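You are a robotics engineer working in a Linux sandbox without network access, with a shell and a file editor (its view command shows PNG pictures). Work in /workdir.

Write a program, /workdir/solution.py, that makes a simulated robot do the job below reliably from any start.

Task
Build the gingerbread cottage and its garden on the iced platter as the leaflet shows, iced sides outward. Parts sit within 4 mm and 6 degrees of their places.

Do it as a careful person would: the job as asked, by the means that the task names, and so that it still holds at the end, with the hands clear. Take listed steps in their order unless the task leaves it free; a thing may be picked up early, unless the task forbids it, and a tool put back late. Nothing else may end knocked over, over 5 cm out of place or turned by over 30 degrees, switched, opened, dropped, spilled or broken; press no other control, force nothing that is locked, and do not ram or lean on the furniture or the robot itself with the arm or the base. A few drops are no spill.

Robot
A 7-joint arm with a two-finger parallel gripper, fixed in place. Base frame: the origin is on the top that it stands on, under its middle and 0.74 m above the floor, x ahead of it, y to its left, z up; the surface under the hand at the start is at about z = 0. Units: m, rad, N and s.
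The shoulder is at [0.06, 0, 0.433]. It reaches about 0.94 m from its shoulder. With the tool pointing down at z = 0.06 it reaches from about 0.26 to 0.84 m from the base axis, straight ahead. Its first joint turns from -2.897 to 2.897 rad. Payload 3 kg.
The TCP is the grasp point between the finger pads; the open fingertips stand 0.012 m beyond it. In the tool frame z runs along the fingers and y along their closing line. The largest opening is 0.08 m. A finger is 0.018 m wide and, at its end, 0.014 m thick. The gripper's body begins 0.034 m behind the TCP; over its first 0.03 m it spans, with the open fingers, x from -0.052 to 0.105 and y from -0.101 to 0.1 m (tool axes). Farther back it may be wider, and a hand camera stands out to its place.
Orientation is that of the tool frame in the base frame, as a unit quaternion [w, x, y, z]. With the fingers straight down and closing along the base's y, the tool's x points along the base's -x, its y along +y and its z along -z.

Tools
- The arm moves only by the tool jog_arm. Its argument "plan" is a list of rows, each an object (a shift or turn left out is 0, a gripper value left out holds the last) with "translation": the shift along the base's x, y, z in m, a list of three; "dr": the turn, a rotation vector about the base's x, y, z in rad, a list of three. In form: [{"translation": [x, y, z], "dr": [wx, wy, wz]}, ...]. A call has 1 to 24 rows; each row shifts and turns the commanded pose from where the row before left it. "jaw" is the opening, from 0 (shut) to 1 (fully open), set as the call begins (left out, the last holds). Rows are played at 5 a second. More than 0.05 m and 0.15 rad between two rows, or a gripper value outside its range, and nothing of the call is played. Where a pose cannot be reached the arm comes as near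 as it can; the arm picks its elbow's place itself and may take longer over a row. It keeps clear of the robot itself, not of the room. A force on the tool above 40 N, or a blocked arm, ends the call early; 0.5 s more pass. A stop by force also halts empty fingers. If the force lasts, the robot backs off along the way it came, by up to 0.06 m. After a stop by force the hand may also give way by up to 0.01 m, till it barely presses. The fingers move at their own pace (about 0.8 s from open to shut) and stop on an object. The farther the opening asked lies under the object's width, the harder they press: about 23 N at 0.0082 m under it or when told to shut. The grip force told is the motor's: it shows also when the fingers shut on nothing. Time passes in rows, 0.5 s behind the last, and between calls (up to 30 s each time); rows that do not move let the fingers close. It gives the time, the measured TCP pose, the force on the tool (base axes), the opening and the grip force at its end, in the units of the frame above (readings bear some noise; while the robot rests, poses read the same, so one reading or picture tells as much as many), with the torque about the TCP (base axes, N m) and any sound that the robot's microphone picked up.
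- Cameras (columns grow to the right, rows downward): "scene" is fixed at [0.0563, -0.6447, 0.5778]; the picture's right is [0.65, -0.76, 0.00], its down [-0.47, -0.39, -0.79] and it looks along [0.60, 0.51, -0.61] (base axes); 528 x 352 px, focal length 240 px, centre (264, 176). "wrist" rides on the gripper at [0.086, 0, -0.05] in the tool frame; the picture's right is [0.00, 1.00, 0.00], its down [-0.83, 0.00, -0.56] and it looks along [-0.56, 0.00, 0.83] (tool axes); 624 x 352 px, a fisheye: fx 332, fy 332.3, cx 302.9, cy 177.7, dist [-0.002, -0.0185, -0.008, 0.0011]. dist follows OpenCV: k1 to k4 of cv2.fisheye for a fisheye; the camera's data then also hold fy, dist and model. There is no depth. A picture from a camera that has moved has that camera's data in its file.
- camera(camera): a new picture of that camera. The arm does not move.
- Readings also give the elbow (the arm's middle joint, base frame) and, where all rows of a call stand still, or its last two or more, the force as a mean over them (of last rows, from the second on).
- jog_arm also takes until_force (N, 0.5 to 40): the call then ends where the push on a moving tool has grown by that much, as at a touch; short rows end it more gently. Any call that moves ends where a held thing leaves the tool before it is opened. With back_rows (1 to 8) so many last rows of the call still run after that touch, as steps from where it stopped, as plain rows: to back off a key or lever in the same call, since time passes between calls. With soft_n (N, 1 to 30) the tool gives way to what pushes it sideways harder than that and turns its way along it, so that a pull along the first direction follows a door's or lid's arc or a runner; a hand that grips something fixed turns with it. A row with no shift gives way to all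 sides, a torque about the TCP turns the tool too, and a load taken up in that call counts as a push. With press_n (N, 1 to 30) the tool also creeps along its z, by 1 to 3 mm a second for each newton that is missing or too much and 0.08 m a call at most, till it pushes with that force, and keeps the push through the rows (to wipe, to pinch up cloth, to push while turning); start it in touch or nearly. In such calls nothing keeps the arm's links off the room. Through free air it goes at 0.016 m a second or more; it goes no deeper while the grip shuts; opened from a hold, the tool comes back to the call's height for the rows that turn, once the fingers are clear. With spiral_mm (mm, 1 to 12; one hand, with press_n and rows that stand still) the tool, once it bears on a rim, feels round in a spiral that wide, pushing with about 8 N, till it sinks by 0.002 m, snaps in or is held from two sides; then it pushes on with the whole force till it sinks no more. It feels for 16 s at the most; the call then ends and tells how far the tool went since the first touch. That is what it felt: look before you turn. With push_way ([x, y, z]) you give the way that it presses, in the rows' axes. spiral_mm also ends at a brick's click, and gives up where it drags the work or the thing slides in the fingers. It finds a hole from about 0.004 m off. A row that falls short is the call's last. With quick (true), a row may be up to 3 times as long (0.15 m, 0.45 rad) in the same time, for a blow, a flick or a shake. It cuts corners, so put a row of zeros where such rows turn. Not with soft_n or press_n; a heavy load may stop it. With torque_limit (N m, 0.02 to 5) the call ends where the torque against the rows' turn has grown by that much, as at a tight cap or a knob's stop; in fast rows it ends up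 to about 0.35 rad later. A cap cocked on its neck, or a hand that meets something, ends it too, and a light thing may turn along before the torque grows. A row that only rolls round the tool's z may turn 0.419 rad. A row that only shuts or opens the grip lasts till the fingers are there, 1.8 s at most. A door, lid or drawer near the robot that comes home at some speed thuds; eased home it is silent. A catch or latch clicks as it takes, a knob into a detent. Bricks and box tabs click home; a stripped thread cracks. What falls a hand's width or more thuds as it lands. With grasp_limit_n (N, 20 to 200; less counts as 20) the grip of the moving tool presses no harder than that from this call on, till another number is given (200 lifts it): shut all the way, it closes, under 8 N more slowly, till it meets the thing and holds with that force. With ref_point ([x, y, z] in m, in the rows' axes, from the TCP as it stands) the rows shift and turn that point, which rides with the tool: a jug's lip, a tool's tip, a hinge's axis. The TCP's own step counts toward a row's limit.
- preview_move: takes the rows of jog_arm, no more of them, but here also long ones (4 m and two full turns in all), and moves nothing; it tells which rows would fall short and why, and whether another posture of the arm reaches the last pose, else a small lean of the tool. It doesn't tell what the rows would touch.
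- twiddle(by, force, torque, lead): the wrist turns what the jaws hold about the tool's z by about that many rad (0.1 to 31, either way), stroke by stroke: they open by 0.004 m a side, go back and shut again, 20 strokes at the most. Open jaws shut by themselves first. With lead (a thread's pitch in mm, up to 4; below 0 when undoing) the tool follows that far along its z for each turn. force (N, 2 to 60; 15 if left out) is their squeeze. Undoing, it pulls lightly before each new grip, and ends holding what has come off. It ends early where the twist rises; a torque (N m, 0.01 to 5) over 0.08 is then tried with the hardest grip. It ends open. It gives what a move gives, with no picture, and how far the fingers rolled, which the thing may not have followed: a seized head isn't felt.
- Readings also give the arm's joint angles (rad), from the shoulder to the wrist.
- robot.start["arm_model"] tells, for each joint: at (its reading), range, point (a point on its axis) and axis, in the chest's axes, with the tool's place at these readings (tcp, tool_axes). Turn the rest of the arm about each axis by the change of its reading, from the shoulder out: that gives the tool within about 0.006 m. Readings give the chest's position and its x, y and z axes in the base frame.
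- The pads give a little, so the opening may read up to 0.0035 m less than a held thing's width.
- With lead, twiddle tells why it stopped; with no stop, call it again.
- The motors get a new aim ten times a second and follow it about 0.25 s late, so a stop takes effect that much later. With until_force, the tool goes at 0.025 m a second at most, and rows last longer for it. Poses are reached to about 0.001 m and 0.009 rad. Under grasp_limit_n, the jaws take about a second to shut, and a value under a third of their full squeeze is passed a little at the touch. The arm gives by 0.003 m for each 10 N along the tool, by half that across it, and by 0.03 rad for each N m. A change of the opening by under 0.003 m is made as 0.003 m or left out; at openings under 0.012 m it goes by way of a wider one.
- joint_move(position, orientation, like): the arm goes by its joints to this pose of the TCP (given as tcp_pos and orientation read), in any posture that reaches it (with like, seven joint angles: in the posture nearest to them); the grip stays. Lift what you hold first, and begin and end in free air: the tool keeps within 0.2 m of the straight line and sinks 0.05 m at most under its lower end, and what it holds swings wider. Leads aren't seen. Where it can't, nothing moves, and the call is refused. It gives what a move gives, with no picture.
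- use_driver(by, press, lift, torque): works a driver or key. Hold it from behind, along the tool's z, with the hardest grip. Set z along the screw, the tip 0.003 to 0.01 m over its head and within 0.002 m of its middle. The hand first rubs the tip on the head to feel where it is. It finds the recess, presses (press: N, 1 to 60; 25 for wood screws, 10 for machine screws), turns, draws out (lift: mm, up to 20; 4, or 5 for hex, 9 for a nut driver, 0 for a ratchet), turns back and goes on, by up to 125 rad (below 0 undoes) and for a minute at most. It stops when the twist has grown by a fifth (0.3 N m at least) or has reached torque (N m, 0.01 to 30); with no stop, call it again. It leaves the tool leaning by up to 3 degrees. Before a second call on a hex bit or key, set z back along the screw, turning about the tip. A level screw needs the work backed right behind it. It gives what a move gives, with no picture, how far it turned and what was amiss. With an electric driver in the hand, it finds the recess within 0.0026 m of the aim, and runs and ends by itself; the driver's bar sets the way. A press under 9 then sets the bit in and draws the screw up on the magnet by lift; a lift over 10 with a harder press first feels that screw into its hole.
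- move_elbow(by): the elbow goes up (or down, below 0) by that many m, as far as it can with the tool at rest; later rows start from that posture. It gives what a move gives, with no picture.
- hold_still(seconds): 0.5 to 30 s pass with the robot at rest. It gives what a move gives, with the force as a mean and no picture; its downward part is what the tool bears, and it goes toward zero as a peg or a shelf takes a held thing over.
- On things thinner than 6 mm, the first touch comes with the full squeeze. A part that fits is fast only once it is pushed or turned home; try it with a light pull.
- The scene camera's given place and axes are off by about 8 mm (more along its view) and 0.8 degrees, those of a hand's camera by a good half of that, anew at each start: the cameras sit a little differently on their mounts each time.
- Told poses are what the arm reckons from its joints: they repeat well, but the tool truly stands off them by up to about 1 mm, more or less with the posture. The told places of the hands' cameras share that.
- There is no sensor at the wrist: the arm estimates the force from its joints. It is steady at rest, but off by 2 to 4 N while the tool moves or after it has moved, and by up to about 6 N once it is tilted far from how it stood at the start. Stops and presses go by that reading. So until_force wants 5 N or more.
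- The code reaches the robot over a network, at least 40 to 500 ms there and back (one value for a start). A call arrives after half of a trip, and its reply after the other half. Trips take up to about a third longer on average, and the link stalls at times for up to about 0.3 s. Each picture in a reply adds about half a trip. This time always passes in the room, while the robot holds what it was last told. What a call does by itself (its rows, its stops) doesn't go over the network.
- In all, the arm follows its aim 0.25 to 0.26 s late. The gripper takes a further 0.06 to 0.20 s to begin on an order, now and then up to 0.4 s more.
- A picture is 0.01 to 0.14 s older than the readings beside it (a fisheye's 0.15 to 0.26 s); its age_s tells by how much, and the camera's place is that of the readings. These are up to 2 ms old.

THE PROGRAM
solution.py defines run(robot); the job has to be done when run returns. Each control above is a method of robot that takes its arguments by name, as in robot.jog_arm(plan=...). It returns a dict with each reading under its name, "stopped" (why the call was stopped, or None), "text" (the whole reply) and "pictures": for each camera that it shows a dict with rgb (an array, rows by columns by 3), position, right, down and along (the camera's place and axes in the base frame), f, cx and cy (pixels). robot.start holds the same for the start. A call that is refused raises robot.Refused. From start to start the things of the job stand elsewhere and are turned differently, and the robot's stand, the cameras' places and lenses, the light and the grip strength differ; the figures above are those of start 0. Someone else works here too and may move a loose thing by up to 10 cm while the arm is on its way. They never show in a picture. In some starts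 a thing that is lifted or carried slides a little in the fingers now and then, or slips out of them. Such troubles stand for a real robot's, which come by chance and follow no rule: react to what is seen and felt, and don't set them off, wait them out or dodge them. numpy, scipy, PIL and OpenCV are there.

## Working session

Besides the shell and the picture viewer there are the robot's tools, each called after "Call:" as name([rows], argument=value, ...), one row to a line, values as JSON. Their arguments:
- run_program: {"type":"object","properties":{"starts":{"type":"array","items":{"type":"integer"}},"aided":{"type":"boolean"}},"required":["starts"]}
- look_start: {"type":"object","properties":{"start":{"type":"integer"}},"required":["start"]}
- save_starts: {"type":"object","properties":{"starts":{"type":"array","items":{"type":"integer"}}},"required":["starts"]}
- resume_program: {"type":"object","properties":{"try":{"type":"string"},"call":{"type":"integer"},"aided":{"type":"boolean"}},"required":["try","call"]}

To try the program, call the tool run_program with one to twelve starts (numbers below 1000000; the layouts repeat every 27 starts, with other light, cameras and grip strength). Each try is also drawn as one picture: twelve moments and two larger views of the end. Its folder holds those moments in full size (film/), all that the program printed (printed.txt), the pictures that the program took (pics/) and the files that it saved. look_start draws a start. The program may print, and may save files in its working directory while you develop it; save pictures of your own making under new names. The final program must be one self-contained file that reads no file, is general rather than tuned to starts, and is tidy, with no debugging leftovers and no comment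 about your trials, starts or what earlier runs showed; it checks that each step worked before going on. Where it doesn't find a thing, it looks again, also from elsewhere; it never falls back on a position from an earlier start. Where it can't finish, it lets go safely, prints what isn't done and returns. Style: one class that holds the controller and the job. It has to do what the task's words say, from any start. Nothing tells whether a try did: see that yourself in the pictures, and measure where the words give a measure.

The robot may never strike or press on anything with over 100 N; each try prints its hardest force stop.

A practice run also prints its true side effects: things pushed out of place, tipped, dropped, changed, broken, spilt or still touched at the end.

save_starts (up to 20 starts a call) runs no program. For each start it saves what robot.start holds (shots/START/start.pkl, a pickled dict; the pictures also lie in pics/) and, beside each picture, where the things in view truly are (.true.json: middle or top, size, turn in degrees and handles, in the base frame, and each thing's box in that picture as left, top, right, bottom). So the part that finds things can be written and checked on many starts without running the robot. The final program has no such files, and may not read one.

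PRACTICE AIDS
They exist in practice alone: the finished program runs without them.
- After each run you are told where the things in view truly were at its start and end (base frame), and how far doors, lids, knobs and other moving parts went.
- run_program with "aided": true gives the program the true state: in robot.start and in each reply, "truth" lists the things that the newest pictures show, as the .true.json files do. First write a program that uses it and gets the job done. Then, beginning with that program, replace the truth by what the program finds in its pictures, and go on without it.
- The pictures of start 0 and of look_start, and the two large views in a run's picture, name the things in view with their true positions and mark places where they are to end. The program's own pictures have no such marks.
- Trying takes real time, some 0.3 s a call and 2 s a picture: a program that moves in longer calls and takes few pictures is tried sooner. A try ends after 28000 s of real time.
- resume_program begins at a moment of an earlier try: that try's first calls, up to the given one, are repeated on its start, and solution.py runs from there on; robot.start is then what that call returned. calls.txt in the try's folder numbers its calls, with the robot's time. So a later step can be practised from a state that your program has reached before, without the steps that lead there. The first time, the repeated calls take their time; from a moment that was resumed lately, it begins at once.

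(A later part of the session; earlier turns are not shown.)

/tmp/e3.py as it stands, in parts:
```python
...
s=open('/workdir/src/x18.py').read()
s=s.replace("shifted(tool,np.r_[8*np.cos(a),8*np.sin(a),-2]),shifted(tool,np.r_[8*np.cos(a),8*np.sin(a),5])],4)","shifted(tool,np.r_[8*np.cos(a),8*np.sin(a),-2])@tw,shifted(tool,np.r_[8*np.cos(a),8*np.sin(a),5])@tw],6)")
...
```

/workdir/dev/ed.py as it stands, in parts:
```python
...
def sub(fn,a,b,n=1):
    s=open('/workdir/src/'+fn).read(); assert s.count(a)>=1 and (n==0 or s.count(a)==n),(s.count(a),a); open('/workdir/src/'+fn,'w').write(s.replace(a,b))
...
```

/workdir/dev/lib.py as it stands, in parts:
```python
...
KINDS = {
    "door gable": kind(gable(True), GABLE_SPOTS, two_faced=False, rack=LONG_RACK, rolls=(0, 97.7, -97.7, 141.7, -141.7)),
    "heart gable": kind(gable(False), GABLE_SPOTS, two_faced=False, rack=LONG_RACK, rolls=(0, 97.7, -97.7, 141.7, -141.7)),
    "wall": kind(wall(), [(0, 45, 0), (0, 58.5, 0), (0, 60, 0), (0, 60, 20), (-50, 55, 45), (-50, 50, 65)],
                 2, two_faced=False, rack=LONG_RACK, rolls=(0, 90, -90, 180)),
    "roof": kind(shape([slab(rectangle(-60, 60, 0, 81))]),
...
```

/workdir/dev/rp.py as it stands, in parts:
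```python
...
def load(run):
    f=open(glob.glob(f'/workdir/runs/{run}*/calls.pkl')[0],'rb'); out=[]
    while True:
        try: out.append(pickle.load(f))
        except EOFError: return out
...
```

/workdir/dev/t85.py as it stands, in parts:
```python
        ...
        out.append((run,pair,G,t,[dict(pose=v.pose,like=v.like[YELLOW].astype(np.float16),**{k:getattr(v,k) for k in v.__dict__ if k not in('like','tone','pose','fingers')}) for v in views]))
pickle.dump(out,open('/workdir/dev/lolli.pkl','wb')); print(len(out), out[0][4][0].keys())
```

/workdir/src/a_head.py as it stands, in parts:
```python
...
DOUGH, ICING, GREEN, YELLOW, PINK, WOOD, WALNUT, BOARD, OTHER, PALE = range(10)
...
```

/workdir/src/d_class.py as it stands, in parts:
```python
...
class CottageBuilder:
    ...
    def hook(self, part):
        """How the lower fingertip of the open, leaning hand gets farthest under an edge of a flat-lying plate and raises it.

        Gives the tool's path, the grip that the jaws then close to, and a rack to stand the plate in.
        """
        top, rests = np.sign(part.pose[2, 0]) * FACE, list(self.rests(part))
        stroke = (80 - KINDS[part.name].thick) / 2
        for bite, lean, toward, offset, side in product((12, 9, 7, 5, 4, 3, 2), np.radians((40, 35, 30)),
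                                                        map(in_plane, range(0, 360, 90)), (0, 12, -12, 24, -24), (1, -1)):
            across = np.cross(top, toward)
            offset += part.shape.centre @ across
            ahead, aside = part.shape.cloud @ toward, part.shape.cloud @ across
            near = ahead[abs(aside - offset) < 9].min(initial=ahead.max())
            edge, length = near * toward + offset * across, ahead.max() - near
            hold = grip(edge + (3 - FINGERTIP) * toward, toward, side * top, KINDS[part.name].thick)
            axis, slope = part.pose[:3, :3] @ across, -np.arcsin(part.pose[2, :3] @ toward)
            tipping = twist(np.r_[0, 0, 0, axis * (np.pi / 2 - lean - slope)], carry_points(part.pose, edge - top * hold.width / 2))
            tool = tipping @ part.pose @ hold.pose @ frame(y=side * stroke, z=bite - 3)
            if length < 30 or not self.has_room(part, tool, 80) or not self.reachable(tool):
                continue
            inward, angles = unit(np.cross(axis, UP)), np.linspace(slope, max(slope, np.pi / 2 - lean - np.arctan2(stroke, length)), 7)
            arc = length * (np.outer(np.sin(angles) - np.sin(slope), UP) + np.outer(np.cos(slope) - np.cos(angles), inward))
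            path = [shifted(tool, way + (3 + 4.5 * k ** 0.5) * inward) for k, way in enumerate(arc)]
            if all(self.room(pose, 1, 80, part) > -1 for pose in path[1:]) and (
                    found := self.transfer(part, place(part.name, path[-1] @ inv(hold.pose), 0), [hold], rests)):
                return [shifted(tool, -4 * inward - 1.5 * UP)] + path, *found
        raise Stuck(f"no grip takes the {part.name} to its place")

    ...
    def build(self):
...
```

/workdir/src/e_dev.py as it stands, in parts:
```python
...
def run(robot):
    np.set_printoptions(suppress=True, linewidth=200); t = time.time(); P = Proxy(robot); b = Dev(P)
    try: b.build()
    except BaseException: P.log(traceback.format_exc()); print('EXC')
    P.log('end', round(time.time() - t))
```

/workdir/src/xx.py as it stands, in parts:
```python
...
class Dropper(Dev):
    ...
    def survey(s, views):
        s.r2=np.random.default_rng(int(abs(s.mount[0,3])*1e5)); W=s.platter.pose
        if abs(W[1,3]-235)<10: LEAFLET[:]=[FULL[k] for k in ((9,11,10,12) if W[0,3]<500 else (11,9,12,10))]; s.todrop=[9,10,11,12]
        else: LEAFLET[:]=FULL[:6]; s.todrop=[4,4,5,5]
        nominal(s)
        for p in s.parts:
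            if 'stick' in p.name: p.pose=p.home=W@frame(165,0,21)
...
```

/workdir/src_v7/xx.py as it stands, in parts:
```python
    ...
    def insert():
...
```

```bash
cd /workdir; cat src/a_head.py src/c_kit.py src/e_run.py
```

```text
"""Builds the gingerbread cottage and its garden on the iced platter.

Lengths are in mm, poses are 4 x 4 matrices in the base frame.  Every part is a union of
convex solids; the same model serves to find it in the hand camera's pictures, to keep the
hand clear of it and to check where it sits.  A part's frame has its origin in the middle of
its foot, x out of its iced face, y along its foot and z up.  The platter's frame has its
origin on the table under its middle, x toward the garden front and y along its long side.
"""
from collections import Counter
from contextlib import suppress
from functools import lru_cache
from itertools import chain, combinations, islice, product

import cv2
import numpy as np
from scipy import ndimage
from scipy.optimize import least_squares
from scipy.spatial import ConvexHull
from scipy.spatial.transform import Rotation

inv = np.linalg.inv
norm = np.linalg.norm
FACE, UP = np.array([1.0, 0.0, 0.0]), np.array([0.0, 0.0, 1.0])


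class Record:
    """A bundle of named values."""

    def __init__(self, **values):
        self.__dict__.update(values)


def frame(x=0, y=0, z=0, yaw=0, pitch=0, roll=0):
    pose = np.eye(4)
    pose[:3, :3] = Rotation.from_euler("ZYX", [yaw, pitch, roll], degrees=True).as_matrix()
    pose[:3, 3] = x, y, z
    return pose


def carry_points(pose, points):
    return np.asarray(points) @ pose[:3, :3].T + pose[:3, 3]


def shifted(pose, shift):
    return frame(*shift) @ pose


def twist(step, about=(0, 0, 0)):
    """The motion by step (a shift and a rotation vector) about a point."""
    pose = np.eye(4)
    pose[:3, :3] = cv2.Rodrigues(np.array(step[3:], float))[0]
    pose[:3, 3] = step[:3] + np.asarray(about) - pose[:3, :3] @ about
    return pose


def turn_between(start, end):
    return Rotation.from_matrix(end[:3, :3] @ start[:3, :3].T).as_rotvec()


def motion(start, end):
    return np.r_[(end - start)[:3, 3], turn_between(start, end)]


def gap(first, second, at=(0, 0, 0)):
    """Distance (mm, at a point of the body) and angle (degrees) between two poses."""
    return (norm(carry_points(first, at) - carry_points(second, at)),
            np.degrees(norm(turn_between(first, second))))


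def unit(vectors):
    return vectors / np.maximum(norm(vectors, axis=-1, keepdims=True), 1e-9)


# ---------------------------------------------------------------- shapes

DOUGH, ICING, GREEN, YELLOW, PINK, WOOD, WALNUT, BOARD, OTHER, PALE = range(10)


def solid(corners, colour, step=2.5):
    """A convex solid: its planes, and points along its edges with the two faces that meet there."""
    hull = ConvexHull(corners)
    edges = []
    for i, neighbours in enumerate(hull.neighbors):
        for k, j in enumerate(neighbours):
            first, second = hull.equations[i, :3], hull.equations[j, :3]
            if i < j and first @ second < 0.9999:
                a, b = hull.points[np.delete(hull.simplices[i], k)]
                count = int(np.ceil(norm(b - a) / step))
                edges += [(a + (b - a) * (n + 0.5) / count, unit(b - a), first, second) for n in range(count)]
    centre = (hull.min_bound + hull.max_bound) / 2
    return Record(planes=np.unique(hull.equations.round(5), axis=0), edges=np.array(edges), colour=colour,
                  corners=hull.points[hull.vertices], low=hull.min_bound, high=hull.max_bound,
                  centre=centre, radius=norm(hull.points - centre, axis=1).max())


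def box(xs, ys, zs, colour, step=4):
    return solid(list(product(xs, ys, zs)), colour, step)


def slab(outline, colour=DOUGH, half=4.0, bevel=0.8):
    """A convex piece of a plate with bevelled edges, from its outline in (y, z)."""
    outline = np.array(outline, float)
    outline = outline[ConvexHull(outline).vertices]
    along = unit(np.roll(outline, -1, 0) - outline)
    after = along[:, ::-1] * [-1, 1]
    before = np.roll(after, 1, 0)
    inset = outline + bevel * (before + after) / (1 + (before * after).sum(1, keepdims=True))
    return solid([(side * x, y, z) for side in (-1, 1) for x, ring in ((half - bevel, outline), (half, inset))
                  for y, z in ring], colour)


def turned(profile, colour, at=(0, 0, 0), sides=16):
    """A solid of revolution about z, from (radius, z) pairs."""
    angles = np.arange(sides) * 2 * np.pi / sides
    return solid([(r * np.cos(a) + at[0], r * np.sin(a) + at[1], z + at[2]) for r, z in profile for a in angles], colour)


def mirrored(*outlines):
    return [slab([(side * y, z) for y, z in outline]) for outline in outlines for side in (-1, 1)]


def rectangle(y0, y1, z0, z1):
    return [(y0, z0), (y1, z0), (y1, z1), (y0, z1)]


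def depth_inside(solids, points):
    """How deep points lie in a union of solids (below zero: about how far outside)."""
    return np.max([-(points @ s.planes[:, :3].T + s.planes[:, 3]).max(-1) for s in solids], axis=0)


def shape(solids):
    """A union of solids; an edge that several of them share counts once."""
    bare = [s.edges[depth_inside(solids[:k], s.edges[:, 0]) < -0.05] if k else s.edges for k, s in enumerate(solids)]
    colours = np.concatenate([np.full(len(edges), s.colour) for s, edges in zip(solids, bare)])
    corners = np.concatenate([s.corners for s in solids])
    low, high = corners.min(0), corners.max(0)
    cloud = np.concatenate([corners] + [s.edges[:, 0] for s in solids])
    cloud = cloud[np.unique(np.round(cloud / 2), axis=0, return_index=True)[1]]
    return Record(solids=solids, edges=np.concatenate(bare), colours=colours, corners=corners, cloud=cloud, low=low, high=high,
                  centre=(low + high) / 2, radius=norm(high - low) / 2)


def dented(body_shape, dents):
    """A shape that is shorter by so much along each of its axes."""
    return shape([solid(s.corners * (1 - dents / (body_shape.high - body_shape.low)), s.colour) for s in body_shape.solids])


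def clearance(movers, obstacles, enough):
    """The least distance between two lists of bodies, up to enough."""
    for mover, obstacle in product(movers, obstacles):
        apart = norm(centre_of(mover) - centre_of(obstacle)) - mover.shape.radius - obstacle.shape.radius
        for one, other in ((mover, obstacle), (obstacle, mover)) if apart < enough else ():
            points = carry_points(inv(other.pose) @ one.pose, one.shape.cloud)
            points = points[((points > other.shape.low - enough) & (points < other.shape.high + enough)).all(1)]
            if len(points):
                low, high = points.min(0) - max(enough, 0), points.max(0) + max(enough, 0)
                near = [s for s in other.shape.solids if (s.high > low).all() and (s.low < high).all()]
                enough = min(enough, -depth_inside(near, points).max()) if near else enough
    return enough


def centre_of(body):
    return carry_points(body.pose, body.shape.centre)


def gable(door):
    middle = [slab([(-35.3, 45), (35.3, 45), (35.3, 82.7), (0, 118), (-35.3, 82.7)])]
    sides = mirrored([(44.7, 0), (62, 0), (62, 56), (44.7, 73.3)], [(60, 51), (70.3, 61.3), (65, 66.6), (54.7, 56.3)])
    if door:
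        return shape(middle + sides + mirrored(rectangle(13, 62, 0, 32), rectangle(13, 35.3, 0, 60),
                                               [(13, 34), (20, 34), (20, 50), (2, 50), (2, 45)]))
    return shape(middle + sides + [slab(rectangle(-62, 62, 0, 32)), slab(rectangle(-35.3, 35.3, 0, 60))])


def wall():
    return shape([slab(rectangle(-58, 58, 34, 66)), slab(rectangle(-33.3, 33.3, 0, 66))] + mirrored(rectangle(42.7, 58, 0, 66)))


def tree(forked):
    crown = [(28 * np.cos(a), 60 + 28 * np.sin(a)) for a in np.radians(np.linspace(-80.3, 80.3, 13))]
    sides = mirrored(crown[:-1] + [(7, 87), (4.7, 85)], rectangle(4.7, 12, 0, 45), [(4.7, 0), (22, 0), (22, 10), (12, 20), (4.7, 20)])
    bridge = rectangle(-12, 12, 0, 43) if forked else [(-12, 45), (12, 45), (12, 84), (4.7, 87.6), (-4.7, 87.6), (-12, 84)]
    return shape(sides + [slab(bridge)])


def fence():
    pickets = [slab([(y - 7.5, 0), (y + 7.5, 0), (y + 7.5, 29.5), (y, 38.5), (y - 7.5, 29.5)]) for y in (-22.5, -7.5, 7.5, 22.5)]
    return shape(pickets + [slab(rectangle(-30, 30, 0, 29.5))])


HEAD, TOP = 55.0, 68.0  # from a lollipop's tip to the middle and to the top of its head
RIM, PLAY = 12.0, 1.0  # how high its hole holds it, and how much wider that is than its stick


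def lollipop(colour):
    head = [(13 * np.sin(a), HEAD + 13 * np.cos(a)) for a in np.radians(np.arange(0, 360, 45))]
    return shape([slab(head, colour, half=3.3), turned([(1.3, 0), (2.5, 3), (2.5, 45)], ICING)])


def candy_stick():
    angles = np.radians(np.arange(0, 360, 15))
    return shape([solid([(6 * np.sin(a), y, 6 + 6 * np.cos(a)) for y in (-60, 60) for a in angles], ICING)])


def rails(half):
    return shape([solid([(side * x, y, z) for y in (-half, half) for x, z in ((4.7, 0), (4.7, 10), (12.7, 10), (12.7, 0))],
                        WOOD) for side in (-1, 1)])


SOCKETS = [(-63, -45, 66.2), (13, -45, 66.2), (-40, 100, 26.1), (73, -95, 34.2), (73, 5, 34.2)]
GUMDROPS = [(60, 75), (40, 118)]
BOARD_TOP, PLATTER_TOP = 12.0, 24.0
BEADS = np.array([(x + dx, y + end * (half - dy), 26.8) for x, y, half in SOCKETS for end in (-1, 1)
                  for dx, dy in [(side * 8.1, 6.5 + 4.3 * k) for side in (-1, 1) for k in range(3)]
                  + [(5.1 * k, 0) for k in (-1, 0, 1)]])


@lru_cache(maxsize=None)
def platter():
    bead = [(3.65 * np.cos(a), 5.6 * np.sin(a)) for a in np.radians([-30, 0, 25, 50, 75])]
    return shape([box((-95, 95), (-140, 140), (BOARD_TOP, PLATTER_TOP), WALNUT)]
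                 + [turned(bead, ICING, at, 10) for at in BEADS]
                 + [turned([(11, 24), (11, 38)], GREEN, (x, y, 0), 24) for x, y in GUMDROPS])


FINGERTIP = 12.0  # how far the fingers reach beyond the TCP
PAD_GIVE = 3.0  # by how much the opening reads under the width of what is held


@lru_cache(maxsize=None)
def fingers(opening):
    return shape([solid([(x * wide, side * (opening / 2 + y), z) for x in (-1, 1)
                         for wide, thick, z in ((9, 14, FINGERTIP), (11, 24, -34)) for y in (0, thick)], OTHER)
                  for side in (-1, 1)])


PALM = shape([box(xs, (-half, half), zs, OTHER, 8) for xs, half, zs in (
    ((-26, 26), 101, (-64, -34)), ((-33, 33), 101, (-110, -64)), ((-52, 105), 13, (-64, -34)),
    ((60, 105), 35, (-90, -34)), ((-55, 70), 50, (-270, -64)))])
ARM_LINK = shape([turned([(40, -55), (70, -20), (70, 20), (40, 55)], OTHER, sides=6)])
LEAFLET_ROOM = shape([solid([(x, y, z) for y in (-300, 350) for x, z in ((-150, 0), (-284, 268), (-420, 268), (-420, 0))],
                            OTHER, 15)])


# ---------------------------------------------------------------- the kit and the leaflet's steps

def grip(at, along, closing, width, cost=0.0):
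    """A way to hold a part: the tool's pose in the part's frame, the width between the pads, and how poor a way it is."""
    pose = frame(*at)
    pose[:3, :3] = np.array([np.cross(closing, along), closing, along]).T
    return Record(pose=pose, width=width, by_faces=abs(closing[0]) > 0.9, cost=cost)


def in_plane(degrees):
    """The direction in a part's plane that leans so far from straight down."""
    return np.array([0, np.sin(np.radians(degrees)), -np.cos(np.radians(degrees))])


def kind(body_shape, spots, count=1, thick=8, span=72, colour=DOUGH, two_faced=True, rack=None, rolls=(0,)):
    """A kind of part.  spots are the (y, z, lean of the fingers) at which its faces are best taken;
    span is the widest grip across its rim; rolls are the turns in its own plane at which it stands in a rack."""
    grips = [grip((0, mirror * y, z), in_plane(mirror * lean), (side, 0, 0), thick)
             for y, z, lean in spots for mirror in ((1, -1) if y or lean else (1,)) for side in (1, -1)]
    return Record(shape=body_shape, grips=grips, count=count, thick=thick, span=span, colour=colour,
                  two_faced=two_faced, rack=rack, rolls=rolls)


GABLE_SPOTS = [(0, 92, 0), (0, 98, 20), (-10, 90, 40), (-25, 70, 65)]
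TREE_SPOTS = [(-16, 64, 0), (-16, 72, 0), (-16, 72, 15), (-16, 72, 30), (-16, 68, 50)]
LOLLIPOP_SPOTS = [(0, 57, lean) for lean in (0, 15, 25, 35, 50)]
LONG_RACK, SHORT_RACK = rails(56), rails(26)
HOLDER = shape([turned([(10, 0), (10, 16)], WOOD)])
KINDS = {
    "door gable": kind(gable(True), GABLE_SPOTS, two_faced=False, rack=LONG_RACK, rolls=(0, 97.7, -97.7, 141.7, -141.7)),
    "heart gable": kind(gable(False), GABLE_SPOTS, two_faced=False, rack=LONG_RACK, rolls=(0, 97.7, -97.7, 141.7, -141.7)),
    "wall": kind(wall(), [(0, 45, 0), (0, 58.5, 0), (0, 60, 0), (0, 60, 20), (-50, 55, 45), (-50, 50, 65)],
                 2, two_faced=False, rack=LONG_RACK, rolls=(0, 90, -90, 180)),
    "roof": kind(shape([slab(rectangle(-60, 60, 0, 81))]),
                 [(0, 58, 0), (0, 66, 0), (0, 73, 0), (0, 73, 20), (-59, 55, 42), (-59, 55, 55), (-59, 45, 70)],
                 2, two_faced=False, rack=LONG_RACK, rolls=(0, 90, -90, 180)),
    "candy stick": kind(candy_stick(), [(0, 13.5, 0), (0, 14.5, 15), (0, 15.5, 30)], thick=12, span=0, colour=ICING),
    "forked tree": kind(tree(True), TREE_SPOTS, rack=SHORT_RACK, rolls=(0, 95.7, -95.7)),
    "arched tree": kind(tree(False), TREE_SPOTS, rack=SHORT_RACK, rolls=(0, 95.7, -95.7)),
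    "fence": kind(fence(), [(0, 25, 0), (-8, 30, 15), (-22, 33, 28), (-20, 29, 40), (-20, 27, 50), (-20, 27, 60)],
                  2, rack=SHORT_RACK, rolls=(0, 90, -90, 180)),
    "yellow lollipop": kind(lollipop(YELLOW), LOLLIPOP_SPOTS, thick=6.6, span=30, colour=YELLOW, rack=HOLDER),
    "pink lollipop": kind(lollipop(PINK), LOLLIPOP_SPOTS, thick=6.6, span=30, colour=PINK, rack=HOLDER),
}
LOOK_ALIKES = [{"door gable", "heart gable"}, {"forked tree", "arched tree"}]


def face_grips(sort, toward, outline):
    """Grips on a part's two faces, with the fingers pointing that way in its plane."""
    across = np.cross(FACE, toward)
    ahead, aside = outline @ toward, outline @ across
    pad = np.array([a * toward + b * across for a, b in product((2, 6, 10), (-5, 0, 5))])
    for offset, bite in product(sort.shape.centre @ across + np.arange(-55, 56, 11), (20, 9, -1.5, -4)):
        line = ahead[abs(aside - offset) < 5]
        at = (line.min(initial=999) + bite) * toward + offset * across
        if (depth_inside(sort.shape.solids, at + pad) > 0).mean() > 0.6:
            cost = 1 + norm(at - sort.shape.centre) / 80 + (20 - bite) / 30
            yield from (grip(at, toward, side * FACE, sort.thick, cost) for side in (1, -1))


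def rim_grips(sort, toward, outline):
    """Grips across a part's rim where the pads meet it squarely, with the fingers leaning that way from over a face."""
    across = np.cross(FACE, toward)
    ahead, aside = outline @ toward, outline @ across
    offsets = np.arange(ahead.min() + 5, ahead.max() - 5)

    def span(offset, half):
        return np.ptp(aside[abs(ahead - offset) < half])

    runs, count = ndimage.label([20 < span(offset, 9.7) < min(sort.span, span(offset, 2) + 1) for offset in offsets])
    for run in (offsets[runs == k + 1] for k in range(count)):
        for offset in run[len(run) // 2 % 5::5]:
            strip = aside[abs(ahead - offset) < 9.7]
            at = offset * toward + (strip.min() + strip.max()) / 2 * across
            flat = min(span(offset - 5, 2), span(offset + 5, 2)) / np.ptp(strip)
            cost = 3 + norm(at - sort.shape.centre) / 40 + 4 * (1 - flat)
            for lean, out, depth in product(np.radians((0, 20, 35, 45, 55)), (FACE, -FACE), (3.2, 1.6)):
                along, forward = toward * np.sin(lean) - out * np.cos(lean), toward * np.cos(lean) + out * np.sin(lean)
                tip = at - depth * out + 9 * forward * (lean > 0)
                yield from (grip(tip - FINGERTIP * along, along, side * across, np.ptp(strip), cost + (depth < 2)) for side in (1, -1))


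@lru_cache(maxsize=None)
def grips_of(name):
    """Every way to hold a kind of part, the best ones first."""
    sort = KINDS[name]
    outline = np.concatenate([sort.shape.corners] + [s.edges[:, 0] for s in sort.shape.solids])
    grips = [hold for make, lean in product((face_grips, rim_grips), range(0, 360, 15)) for hold in make(sort, in_plane(lean), outline)
             if depth_inside(PALM.solids, carry_points(inv(hold.pose), sort.shape.cloud[::5])).max() < -3]
    return sort.grips + sorted(grips, key=lambda hold: hold.cost)


def rolled_upright(stick):
    """The pose of a round stick, rolled about its length till its z points up."""
    pose, across = np.eye(4), unit(np.cross(stick.pose[:3, 1], UP))
    pose[:3] = np.array([across, stick.pose[:3, 1], np.cross(across, stick.pose[:3, 1]), centre_of(stick)]).T
    return pose @ frame(*-stick.shape.centre)


def place(name, pose, depth, way=UP, above=(0, 0, 0)):
    """Where a part belongs.  It comes in against way, is guided for the last depth mm,
    and first lands by above (in its own axes) off its place."""
    return Record(name=name, pose=pose, depth=depth, way=np.array(way), above=np.array(above), holds={})


def roof_place(side):
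    pose = frame(-25, -45 + side * 60.8, 86.8, yaw=90 * side, pitch=-45)
    return place("roof", pose, 10, pose[:3, 0], (0, 0, 3))


LEAFLET = [
    place("door gable", frame(13, -45, PLATTER_TOP), 9),
    place("heart gable", frame(-63, -45, PLATTER_TOP, yaw=180), 9),
    place("wall", frame(-25, -5, PLATTER_TOP, yaw=90), 83),
    place("wall", frame(-25, -85, PLATTER_TOP, yaw=-90), 83),
    roof_place(-1),
    roof_place(1),
    place("candy stick", frame(-25, -45, 144, yaw=90), 8),
    place("forked tree", frame(-40, 100, PLATTER_TOP), 9),
    place("arched tree", frame(-40, 100, PLATTER_TOP, yaw=90), 88),
    place("fence", frame(73, 5, PLATTER_TOP), 9),
    place("fence", frame(73, -95, PLATTER_TOP), 9),
    place("yellow lollipop", frame(*GUMDROPS[0], PLATTER_TOP), 14),
    place("pink lollipop", frame(*GUMDROPS[1], PLATTER_TOP), 14),
]


def run(robot):
    CottageBuilder(robot).build()
```

```bash
cd /workdir; cat src/e_dev.py src/x0.py dev/ed.py
```

```text
import pickle, time, traceback
CAP = 1500
class Proxy:
    def __init__(s, r):
        s.r = r; s.start = r.start; s.Refused = r.Refused; s.n = 0; s.t = 0; s.t0 = time.time(); s.truth = {}; s.last = r.start
        if 'wrist' not in s.start['pictures']: s.start = dict(s.start, pictures=r.camera(camera='wrist')['pictures'])
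        s.f = open('log.txt', 'w'); s.calls = open('calls.pkl', 'wb'); s.b = None; pickle.dump(('start', {}, s.start), s.calls)
    def log(s, *a):
        print(f'[{s.n} {s.t:.0f}]', *a, file=s.f, flush=True)
    def __getattr__(s, name):
        def call(**k):
            s.n += 1
            if s.n > CAP or time.time() - s.t0 > 4500: raise SystemExit('cap')
            try: r = getattr(s.r, name)(**k)
            except s.r.Refused as e:
                s.log('REFUSED', name, str(e)[:200]); pickle.dump((name, k, str(e)), s.calls); raise
            pickle.dump((name, k, r), s.calls); s.calls.flush(); s.t = r.get('t', s.t); s.last = r
            if r['stopped'] or 'heard' in r['text']: s.log('STOP', name, (r['stopped'] or '')[:130], r.get('wrist_force'), [l for l in r['text'].split('\n') if 'heard' in l])
            return r
        return call
def six(M): return np.round(np.r_[M[:3, 3], np.degrees(Rotation.from_matrix(M[:3, :3]).as_rotvec())], 1)
class Dev(CottageBuilder):
    def rel(s, M): return six(inv(s.platter.pose) @ M)
    def true(s, part):
        tr = s.robot.last.get('truth')
        if not tr: return ''
        tr = tr if isinstance(tr, list) else tr['things']
        c = [t for t in tr if all(w in t['name'] for w in part.name.split())]
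        if not c: return ''
        t = min(c, key=lambda t: norm(np.array(t['centre']) * 1000 - centre_of(part)))
        return f"true {np.round(carry_points(inv(s.platter.pose), np.array(t['centre']) * 1000))} y{t['yaw']} t{t['tilt']}"
    def calibrate(s):
        r = super().calibrate(); s.robot.log('cal', len(r), six(s.mount), six(s.platter.pose), s.board_colour.round(), s.offset.round(1)); return r
    def recognise(s, views, upright):
        t = time.time(); r = super().recognise(views, upright)
        for p in r: s.robot.log(' found', p.name, s.rel(p.pose), p.matched, round(p.share, 2), s.true(p))
        s.robot.log('recognise', len(views), upright, round(time.time() - t, 1)); return r
    def plan(s, part, goals):
        t = time.time()
        f = super().plan(part, goals)
        if not f: s.robot.log('NOPLAN', part.name, round(time.time() - t, 1)); return
        h, g = f
        s.robot.log('plan', part.name, 'grip', np.round(h.pose[:3, 3]), np.round(h.pose[:3, 2], 2), h.pose[:3, 1], 'goal', s.rel(g.pose), round(time.time() - t, 1)); return h, g
    def locate(s, part, views):
        P = part.pose
        try: super().locate(part, views)
        finally: s.robot.log(' meas', part.name, s.rel(part.pose), 'd', six(inv(P) @ part.pose), getattr(part,'matched',0), round(getattr(part,'share',0), 2), 'arm', np.round((s.tool - s.told)[:3, 3], 1), s.true(part))
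    def swing_to(s, goal, joints):
        if s.held: s.robot.log(' SWING with part')
        return super().swing_to(goal, joints)
    def hook(s, part):
        t = time.time(); p, h, g = super().hook(part)
        s.robot.log('HOOK', s.rel(p[1])[:3], 'z', (inv(s.platter.pose) @ p[1])[:3, 2].round(2), 'to', s.rel(p[-1])[:3], 'grip', h.pose[:3, 3].round(), 'goal', s.rel(g.pose), round(time.time() - t, 1)); return p, h, g
    def close_on(s, part, hold):
        if s.opening > 78: s.robot.log(' raised', s.true(part))
        super().close_on(part, hold)
    def take(s, part, hold):
        super().take(part, hold)
        if s.robot.last['gripper_force'] > 23 or not hold.by_faces or 'lolli' in part.name: s.robot.log(' GRIPF', s.robot.last['gripper_force'], s.opening, s.true(part))
    def put_back(s, part):
        s.robot.log('PUTBACK', part.name); super().put_back(part)
    def find_again(s, part):
        s.robot.log('LOST', part.name); super().find_again(part)
    def settle(s, p, goal):
        s.robot.log(' release', s.rel(s.tool @ p.in_hand), 'arm', np.round((s.tool - s.told)[:3, 3], 1), s.platter.matched, round(s.platter.share, 2), s.true(p))
        super().settle(p, goal)
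    def track_platter(s, views):
        P = s.platter.pose; super().track_platter(views)
        if P is not s.platter.pose: s.robot.log('PLATTER MOVED', six(inv(P) @ s.platter.pose))
    def review(s, views):
        was = [bool(p.place) for p in s.parts]; super().review(views)
        s.robot.log('REVIEW', ' '.join(f"{p.name[:4]}:{getattr(p, 'share', 0):.2f}/{getattr(p, 'expected', 0)}" + ('' if p.found else '!LOST') + ('!OFF' if w and not p.place else '') for p, w in zip(s.parts, was)))
        s.robot.hold_still(seconds=0.5)
    def advance(s, target):
        try: super().advance(target)
        except (Stuck, Dropped) as e: s.robot.log('TROUBLE', repr(e)); raise
def run(robot):
    np.set_printoptions(suppress=True, linewidth=200); t = time.time(); P = Proxy(robot); b = Dev(P)
    try: b.build()
    except BaseException: P.log(traceback.format_exc()); print('EXC')
    P.log('end', round(time.time() - t))

RACK=[('door gable',-5,-285),('heart gable',-85,-285),('wall',0,250),('wall',80,250),('roof',80,-285),('roof',160,-285),('candy stick',165,0),('forked tree',-85,210),('arched tree',-85,315),('fence',160,210),('fence',160,315),('yellow lollipop',0,360),('pink lollipop',80,360)]
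def nominal(b):
    W=b.platter.pose
    b.parts=[Record(name=m,shape=KINDS[m].shape,pose=W@frame(x,y,21 if 'stick' in m else 12),found=True,place=None,gripped=False,dents=np.zeros(3),views=[],missed=[]) for m,x,y in RACK]
    for p in b.parts: p.home=p.pose
    b.racks=[Record(shape=KINDS[p.name].rack,pose=p.pose.copy(),name=p.name) for p in b.parts if KINDS[p.name].rack]
def tr(P,name):
    t=P.last['truth']; t=t if isinstance(t,list) else t['things']; c=[x for x in t if all(w in x['name'] for w in name.split())]
    return c[0] if c else {'tilt':-1}
def built(b,n):
    nominal(b); W=b.platter.pose
    for p,tg in zip(b.parts[:n],LEAFLET): p.pose=W@tg.pose; p.place=tg
def preset(b,mount,plat,colour,offset):
    b.mount=twist(np.r_[mount[:3],np.radians(mount[3:])]); W=twist(np.r_[plat[:3],np.radians(plat[3:])])
    b.platter=Record(shape=platter(),pose=W); b.board_colour=np.array(colour,float); b.offset=np.array(offset,float)
    b.furniture=[b.platter,Record(shape=shape([box((-120,200),(-390,390),(0,BOARD_TOP),BOARD,8)]),pose=W),Record(shape=shape([box((-600,210),(-600,600),(-40,0),OTHER,50)]),pose=W)]
    b.leaflet=Record(shape=LEAFLET_ROOM,pose=W); b.aim=b.told=shifted(b.told,b.offset)
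import re
def sub(fn,a,b,n=1):
    s=open('/workdir/src/'+fn).read(); assert s.count(a)>=1 and (n==0 or s.count(a)==n),(s.count(a),a); open('/workdir/src/'+fn,'w').write(s.replace(a,b))
def method(name,text,fn='d_class.py',ind='    '):
    s=open('/workdir/src/'+fn).read()
    m=re.search(r'^(%s@[^\n]*\n)?%sdef %s\(.*?(?=\n\n+%s(def |# |@)|\n\n+[A-Za-z#@]|\n*\Z)'%(ind,ind,name,ind),s,re.S|re.M); assert m,name
    open('/workdir/src/'+fn,'w').write(s[:m.start()]+text.strip('\n')+s[m.end():] if text.strip() else s[:m.start()].rstrip('\n')+s[m.end():])
def func(name,text,fn): method(name,text,fn,'')
```

```bash
cd /workdir; python3 - <<'E'
import sys; sys.path.insert(0,'/workdir/dev')
from ed import *
sub('d_class.py','''        stroke = (80 - KINDS[part.name].thick) / 2
        for bite, lean, toward, offset, side in product((12, 9, 7, 5, 4, 3, 2), np.radians((40, 35, 30)),
                                                        map(in_plane, range(0, 360, 90)), (0, 12, -12, 24, -24), (1, -1)):''','''        stroke = (80 - KINDS[part.name].thick) / 2
        bites = (12, 9, 7, 5, 4, 3, 2) if KINDS[part.name].colour == DOUGH and abs(part.pose[2, 0]) > 0.8 else ()
        for bite, lean, toward, offset, side in product(bites, np.radians((40, 35, 30)), map(in_plane, range(0, 360, 90)),
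                                                        (0, 12, -12, 24, -24), (1, -1)):''')
sub('x22.py','''def run(robot):
''','''def run(robot):
    if not robot.start.get('truth'): return CottageBuilder(robot).build()
''')
sub('x22.py','CAP=750','CAP=500')
sub('x22.py','((9,11,10,12) if W[0,3]<500 else (11,9,12,10))','((9,11,12,10) if W[0,3]<500 else (11,12,9,10))')
E
cat src/x0.py src/x22.py > src/xx.py; sh src/mk.sh e_dev.py xx.py; python3 -c "
import pickle
f=open('/workdir/runs/057_start400/calls.pkl','rb'); n,k,s=pickle.load(f); print(list(s.keys()), type(s.get('truth')), len(s.get('truth')))"
```

```text
['stopped', 'text', 't', 'tcp_pos', 'orientation', 'wrist_force', 'wrist_torque', 'opening', 'gripper_force', 'joint angles', 'elbow', 'chest position', 'chest axes', 'truth', 'pictures', 'arm_model'] <class 'list'> 16
```

```bash
ls /workdir/runs | tail -5
```

```text
057_start410
057_start412
057_start414
057_start416
058_start407
```

Call:
run_program(starts=[400,311,407,410], aided=true)

```text
start 400: the program ran to its end; ended at 1056 s after 425 calls; force stops 0; side effects: none; picture: runs/059_start400/film.png
truly, at the start (base frame, m): gingerbread door gable middle [0.465, -0.05, 0.071], turned 90.0 degrees; gingerbread heart gable middle [0.385, -0.05, 0.071], turned 90.0 degrees; gingerbread wall middle [0.47, 0.485, 0.045], turned 90.0 degrees; gingerbread wall middle [0.55, 0.485, 0.045], turned 90.0 degrees; gingerbread roof middle [0.55, -0.05, 0.053], turned 90.0 degrees; gingerbread roof middle [0.63, -0.05, 0.053], turned 90.0 degrees; striped candy stick middle [0.635, 0.235, 0.027], turned 179.0 degrees; forked gingerbread tree middle [0.385, 0.445, 0.056], turned 90.0 degrees; arched gingerbread tree middle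 [0.385, 0.55, 0.056], turned 90.0 degrees; gingerbread fence middle [0.63, 0.445, 0.031], turned 90.0 degrees; gingerbread fence middle [0.63, 0.55, 0.031], turned 90.0 degrees; yellow flower lollipop middle [0.47, 0.595, 0.046], turned 90.0 degrees; pink flower lollipop middle [0.55, 0.595, 0.046], turned 90.0 degrees; iced platter middle [0.47, 0.235, 0.025], turned 90.0 degrees; green pastry board middle [0.51, 0.235, 0.014], turned 90.0 degrees; gingerbread cottage leaflet middle [0.222, 0.249, 0.133], turned 92.0 degrees
truly, at the end (base frame, m): gingerbread door gable middle [0.465, -0.05, 0.071], turned 90.0 degrees; gingerbread heart gable middle [0.385, -0.05, 0.071], turned 90.0 degrees; gingerbread wall middle [0.47, 0.485, 0.045], turned 90.0 degrees; gingerbread wall middle [0.553, 0.485, 0.045], turned 90.0 degrees; gingerbread roof middle [0.55, -0.05, 0.053], turned 90.0 degrees; gingerbread roof middle [0.63, -0.05, 0.053], turned 90.0 degrees; striped candy stick middle [0.635, 0.235, 0.027], turned 179.0 degrees; forked gingerbread tree middle [0.385, 0.445, 0.056], turned 90.0 degrees; arched gingerbread tree middle [0.385, 0.55, 0.056], turned 90.0 degrees; gingerbread fence middle [0.543, 0.241, 0.043], turned 90.0 degrees; gingerbread fence middle [0.63, 0.55, 0.031], turned 90.0 degrees; yellow flower lollipop middle [0.52, 0.543, 0.02], turned 85.0 degrees; pink flower lollipop middle [0.507, 0.516, 0.025], turned -102.0 degrees; green pastry board middle [0.51, 0.235, 0.014], turned 90.0 degrees; iced platter middle [0.47, 0.235, 0.025], turned 90.0 degrees

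start 311: the program ran to its end; ended at 1037 s after 419 calls; force stops 0; side effects: none; picture: runs/059_start311/film.png
truly, at the start (base frame, m): gingerbread door gable middle [0.515, -0.05, 0.071], turned 90.0 degrees; gingerbread heart gable middle [0.435, -0.05, 0.071], turned 90.0 degrees; gingerbread wall middle [0.52, 0.485, 0.045], turned 90.0 degrees; gingerbread wall middle [0.6, 0.485, 0.045], turned 90.0 degrees; gingerbread roof middle [0.6, -0.05, 0.053], turned 90.0 degrees; gingerbread roof middle [0.68, -0.05, 0.053], turned 90.0 degrees; striped candy stick middle [0.685, 0.235, 0.027], turned 179.0 degrees; forked gingerbread tree middle [0.435, 0.445, 0.056], turned 90.0 degrees; arched gingerbread tree middle [0.435, 0.55, 0.056], turned 90.0 degrees; gingerbread fence middle [0.68, 0.445, 0.031], turned 90.0 degrees; gingerbread fence middle [0.68, 0.55, 0.031], turned 90.0 degrees; yellow flower lollipop middle [0.52, 0.595, 0.046], turned 90.0 degrees; pink flower lollipop middle [0.6, 0.595, 0.046], turned 90.0 degrees; iced platter middle [0.52, 0.235, 0.025], turned 90.0 degrees; green pastry board middle [0.56, 0.235, 0.014], turned 90.0 degrees; gingerbread cottage leaflet middle [0.248, 0.228, 0.133], turned 93.0 degrees
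truly, at the end (base frame, m): gingerbread door gable middle [0.515, -0.05, 0.071], turned 90.0 degrees; gingerbread heart gable middle [0.435, -0.05, 0.071], turned 90.0 degrees; gingerbread wall middle [0.52, 0.485, 0.045], turned 90.0 degrees; gingerbread wall middle [0.6, 0.485, 0.045], turned 90.0 degrees; gingerbread roof middle [0.6, -0.05, 0.053], turned 90.0 degrees; gingerbread roof middle [0.68, -0.05, 0.053], turned 90.0 degrees; striped candy stick middle [0.685, 0.235, 0.027], turned 179.0 degrees; forked gingerbread tree middle [0.435, 0.445, 0.056], turned 90.0 degrees; arched gingerbread tree middle [0.435, 0.55, 0.056], turned 90.0 degrees; gingerbread fence middle [0.697, 0.428, 0.025], turned 90.0 degrees; gingerbread fence middle [0.68, 0.55, 0.031], turned 90.0 degrees; yellow flower lollipop middle [0.493, 0.594, 0.015], turned 59.0 degrees; pink flower lollipop middle [0.639, 0.573, 0.015], turned -135.0 degrees; green pastry board middle [0.56, 0.235, 0.014], turned 90.0 degrees; iced platter middle [0.52, 0.235, 0.025], turned 90.0 degrees

start 407: the program ran to its end; ended at 870 s after 413 calls; force stops 0; side effects: none; picture: runs/059_start407/film.png
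truly, at the start (base frame, m): gingerbread door gable middle [0.515, -0.1, 0.071], turned 90.0 degrees; gingerbread heart gable middle [0.435, -0.1, 0.071], turned 90.0 degrees; gingerbread wall middle [0.52, 0.435, 0.045], turned 90.0 degrees; gingerbread wall middle [0.6, 0.435, 0.045], turned 90.0 degrees; gingerbread roof middle [0.6, -0.1, 0.053], turned 90.0 degrees; gingerbread roof middle [0.68, -0.1, 0.053], turned 90.0 degrees; striped candy stick middle [0.685, 0.185, 0.027], turned 179.0 degrees; forked gingerbread tree middle [0.435, 0.395, 0.056], turned 90.0 degrees; arched gingerbread tree middle [0.435, 0.5, 0.056], turned 90.0 degrees; gingerbread fence middle [0.68, 0.395, 0.031], turned 90.0 degrees; gingerbread fence middle [0.68, 0.5, 0.031], turned 90.0 degrees; yellow flower lollipop middle [0.52, 0.545, 0.046], turned 90.0 degrees; pink flower lollipop middle [0.6, 0.545, 0.046], turned 90.0 degrees; iced platter middle [0.52, 0.185, 0.025], turned 90.0 degrees; green pastry board middle [0.56, 0.185, 0.014], turned 90.0 degrees; gingerbread cottage leaflet middle [0.252, 0.15, 0.133], turned 93.0 degrees
truly, at the end (base frame, m): gingerbread door gable middle [0.534, 0.14, 0.083], turned 90.0 degrees; gingerbread heart gable middle [0.457, 0.141, 0.083], turned -89.0 degrees; gingerbread wall middle [0.495, 0.18, 0.057], turned 180.0 degrees; gingerbread wall middle [0.495, 0.1, 0.057], turned 0.0 degrees; gingerbread roof middle [0.495, 0.051, 0.046], turned 0.0 degrees; gingerbread roof middle [0.517, 0.227, 0.065], turned -165.0 degrees; striped candy stick middle [0.685, 0.185, 0.027], turned -180.0 degrees; forked gingerbread tree middle [0.435, 0.395, 0.056], turned 90.0 degrees; arched gingerbread tree middle [0.435, 0.5, 0.056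], turned 90.0 degrees; gingerbread fence middle [0.68, 0.395, 0.031], turned 90.0 degrees; iced platter middle [0.52, 0.185, 0.025], turned 90.0 degrees; green pastry board middle [0.56, 0.185, 0.014], turned 90.0 degrees; gingerbread cottage leaflet middle [0.252, 0.15, 0.133], turned 93.0 degrees

start 410: the program ran to its end; ended at 1031 s after 500 calls; force stops 0; side effects: gc roof0 broken; picture: runs/059_start410/film.png
truly, at the start (base frame, m): gingerbread door gable middle [0.293, -0.293, 0.071], turned 45.0 degrees; gingerbread heart gable middle [0.237, -0.237, 0.071], turned 45.0 degrees; gingerbread wall middle [0.675, 0.081, 0.045], turned 45.0 degrees; gingerbread wall middle [0.732, 0.025, 0.045], turned 45.0 degrees; gingerbread roof middle [0.354, -0.354, 0.053], turned 45.0 degrees; gingerbread roof middle [0.41, -0.41, 0.053], turned 45.0 degrees; striped candy stick middle [0.615, -0.212, 0.027], turned 134.0 degrees; forked gingerbread tree middle [0.587, 0.113, 0.056], turned 45.0 degrees; arched gingerbread tree middle [0.661, 0.187, 0.056], turned 45.0 degrees; gingerbread fence middle [0.76, -0.06, 0.031], turned 45.0 degrees; gingerbread fence middle [0.834, 0.014, 0.031], turned 45.0 degrees; yellow flower lollipop middle [0.753, 0.159, 0.046], turned 45.0 degrees; iced platter middle [0.499, -0.095, 0.025], turned 45.0 degrees; green pastry board middle [0.527, -0.124, 0.014], turned 45.0 degrees; gingerbread cottage leaflet middle [0.349, 0.106, 0.133], turned 47.0 degrees
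truly, at the end (base frame, m): gingerbread door gable middle [0.483, -0.129, 0.083], turned 47.0 degrees; gingerbread heart gable middle [0.427, -0.078, 0.083], turned -133.0 degrees; gingerbread wall middle [0.483, -0.074, 0.057], turned 137.0 degrees; gingerbread wall middle [0.429, -0.133, 0.057], turned -43.0 degrees; gingerbread roof middle [0.295, -0.293, 0.053], turned 45.0 degrees; gingerbread roof middle [0.41, -0.41, 0.053], turned 45.0 degrees; striped candy stick middle [0.615, -0.212, 0.027], turned 135.0 degrees; forked gingerbread tree middle [0.587, 0.113, 0.056], turned 45.0 degrees; arched gingerbread tree middle [0.661, 0.187, 0.056], turned 45.0 degrees; gingerbread fence middle [0.76, -0.06, 0.031], turned 45.0 degrees; gingerbread fence middle [0.834, 0.014, 0.031], turned 45.0 degrees; green pastry board middle [0.527, -0.124, 0.014], turned 45.0 degrees; iced platter middle [0.504, -0.087, 0.025], turned 47.0 degrees
EXC
```

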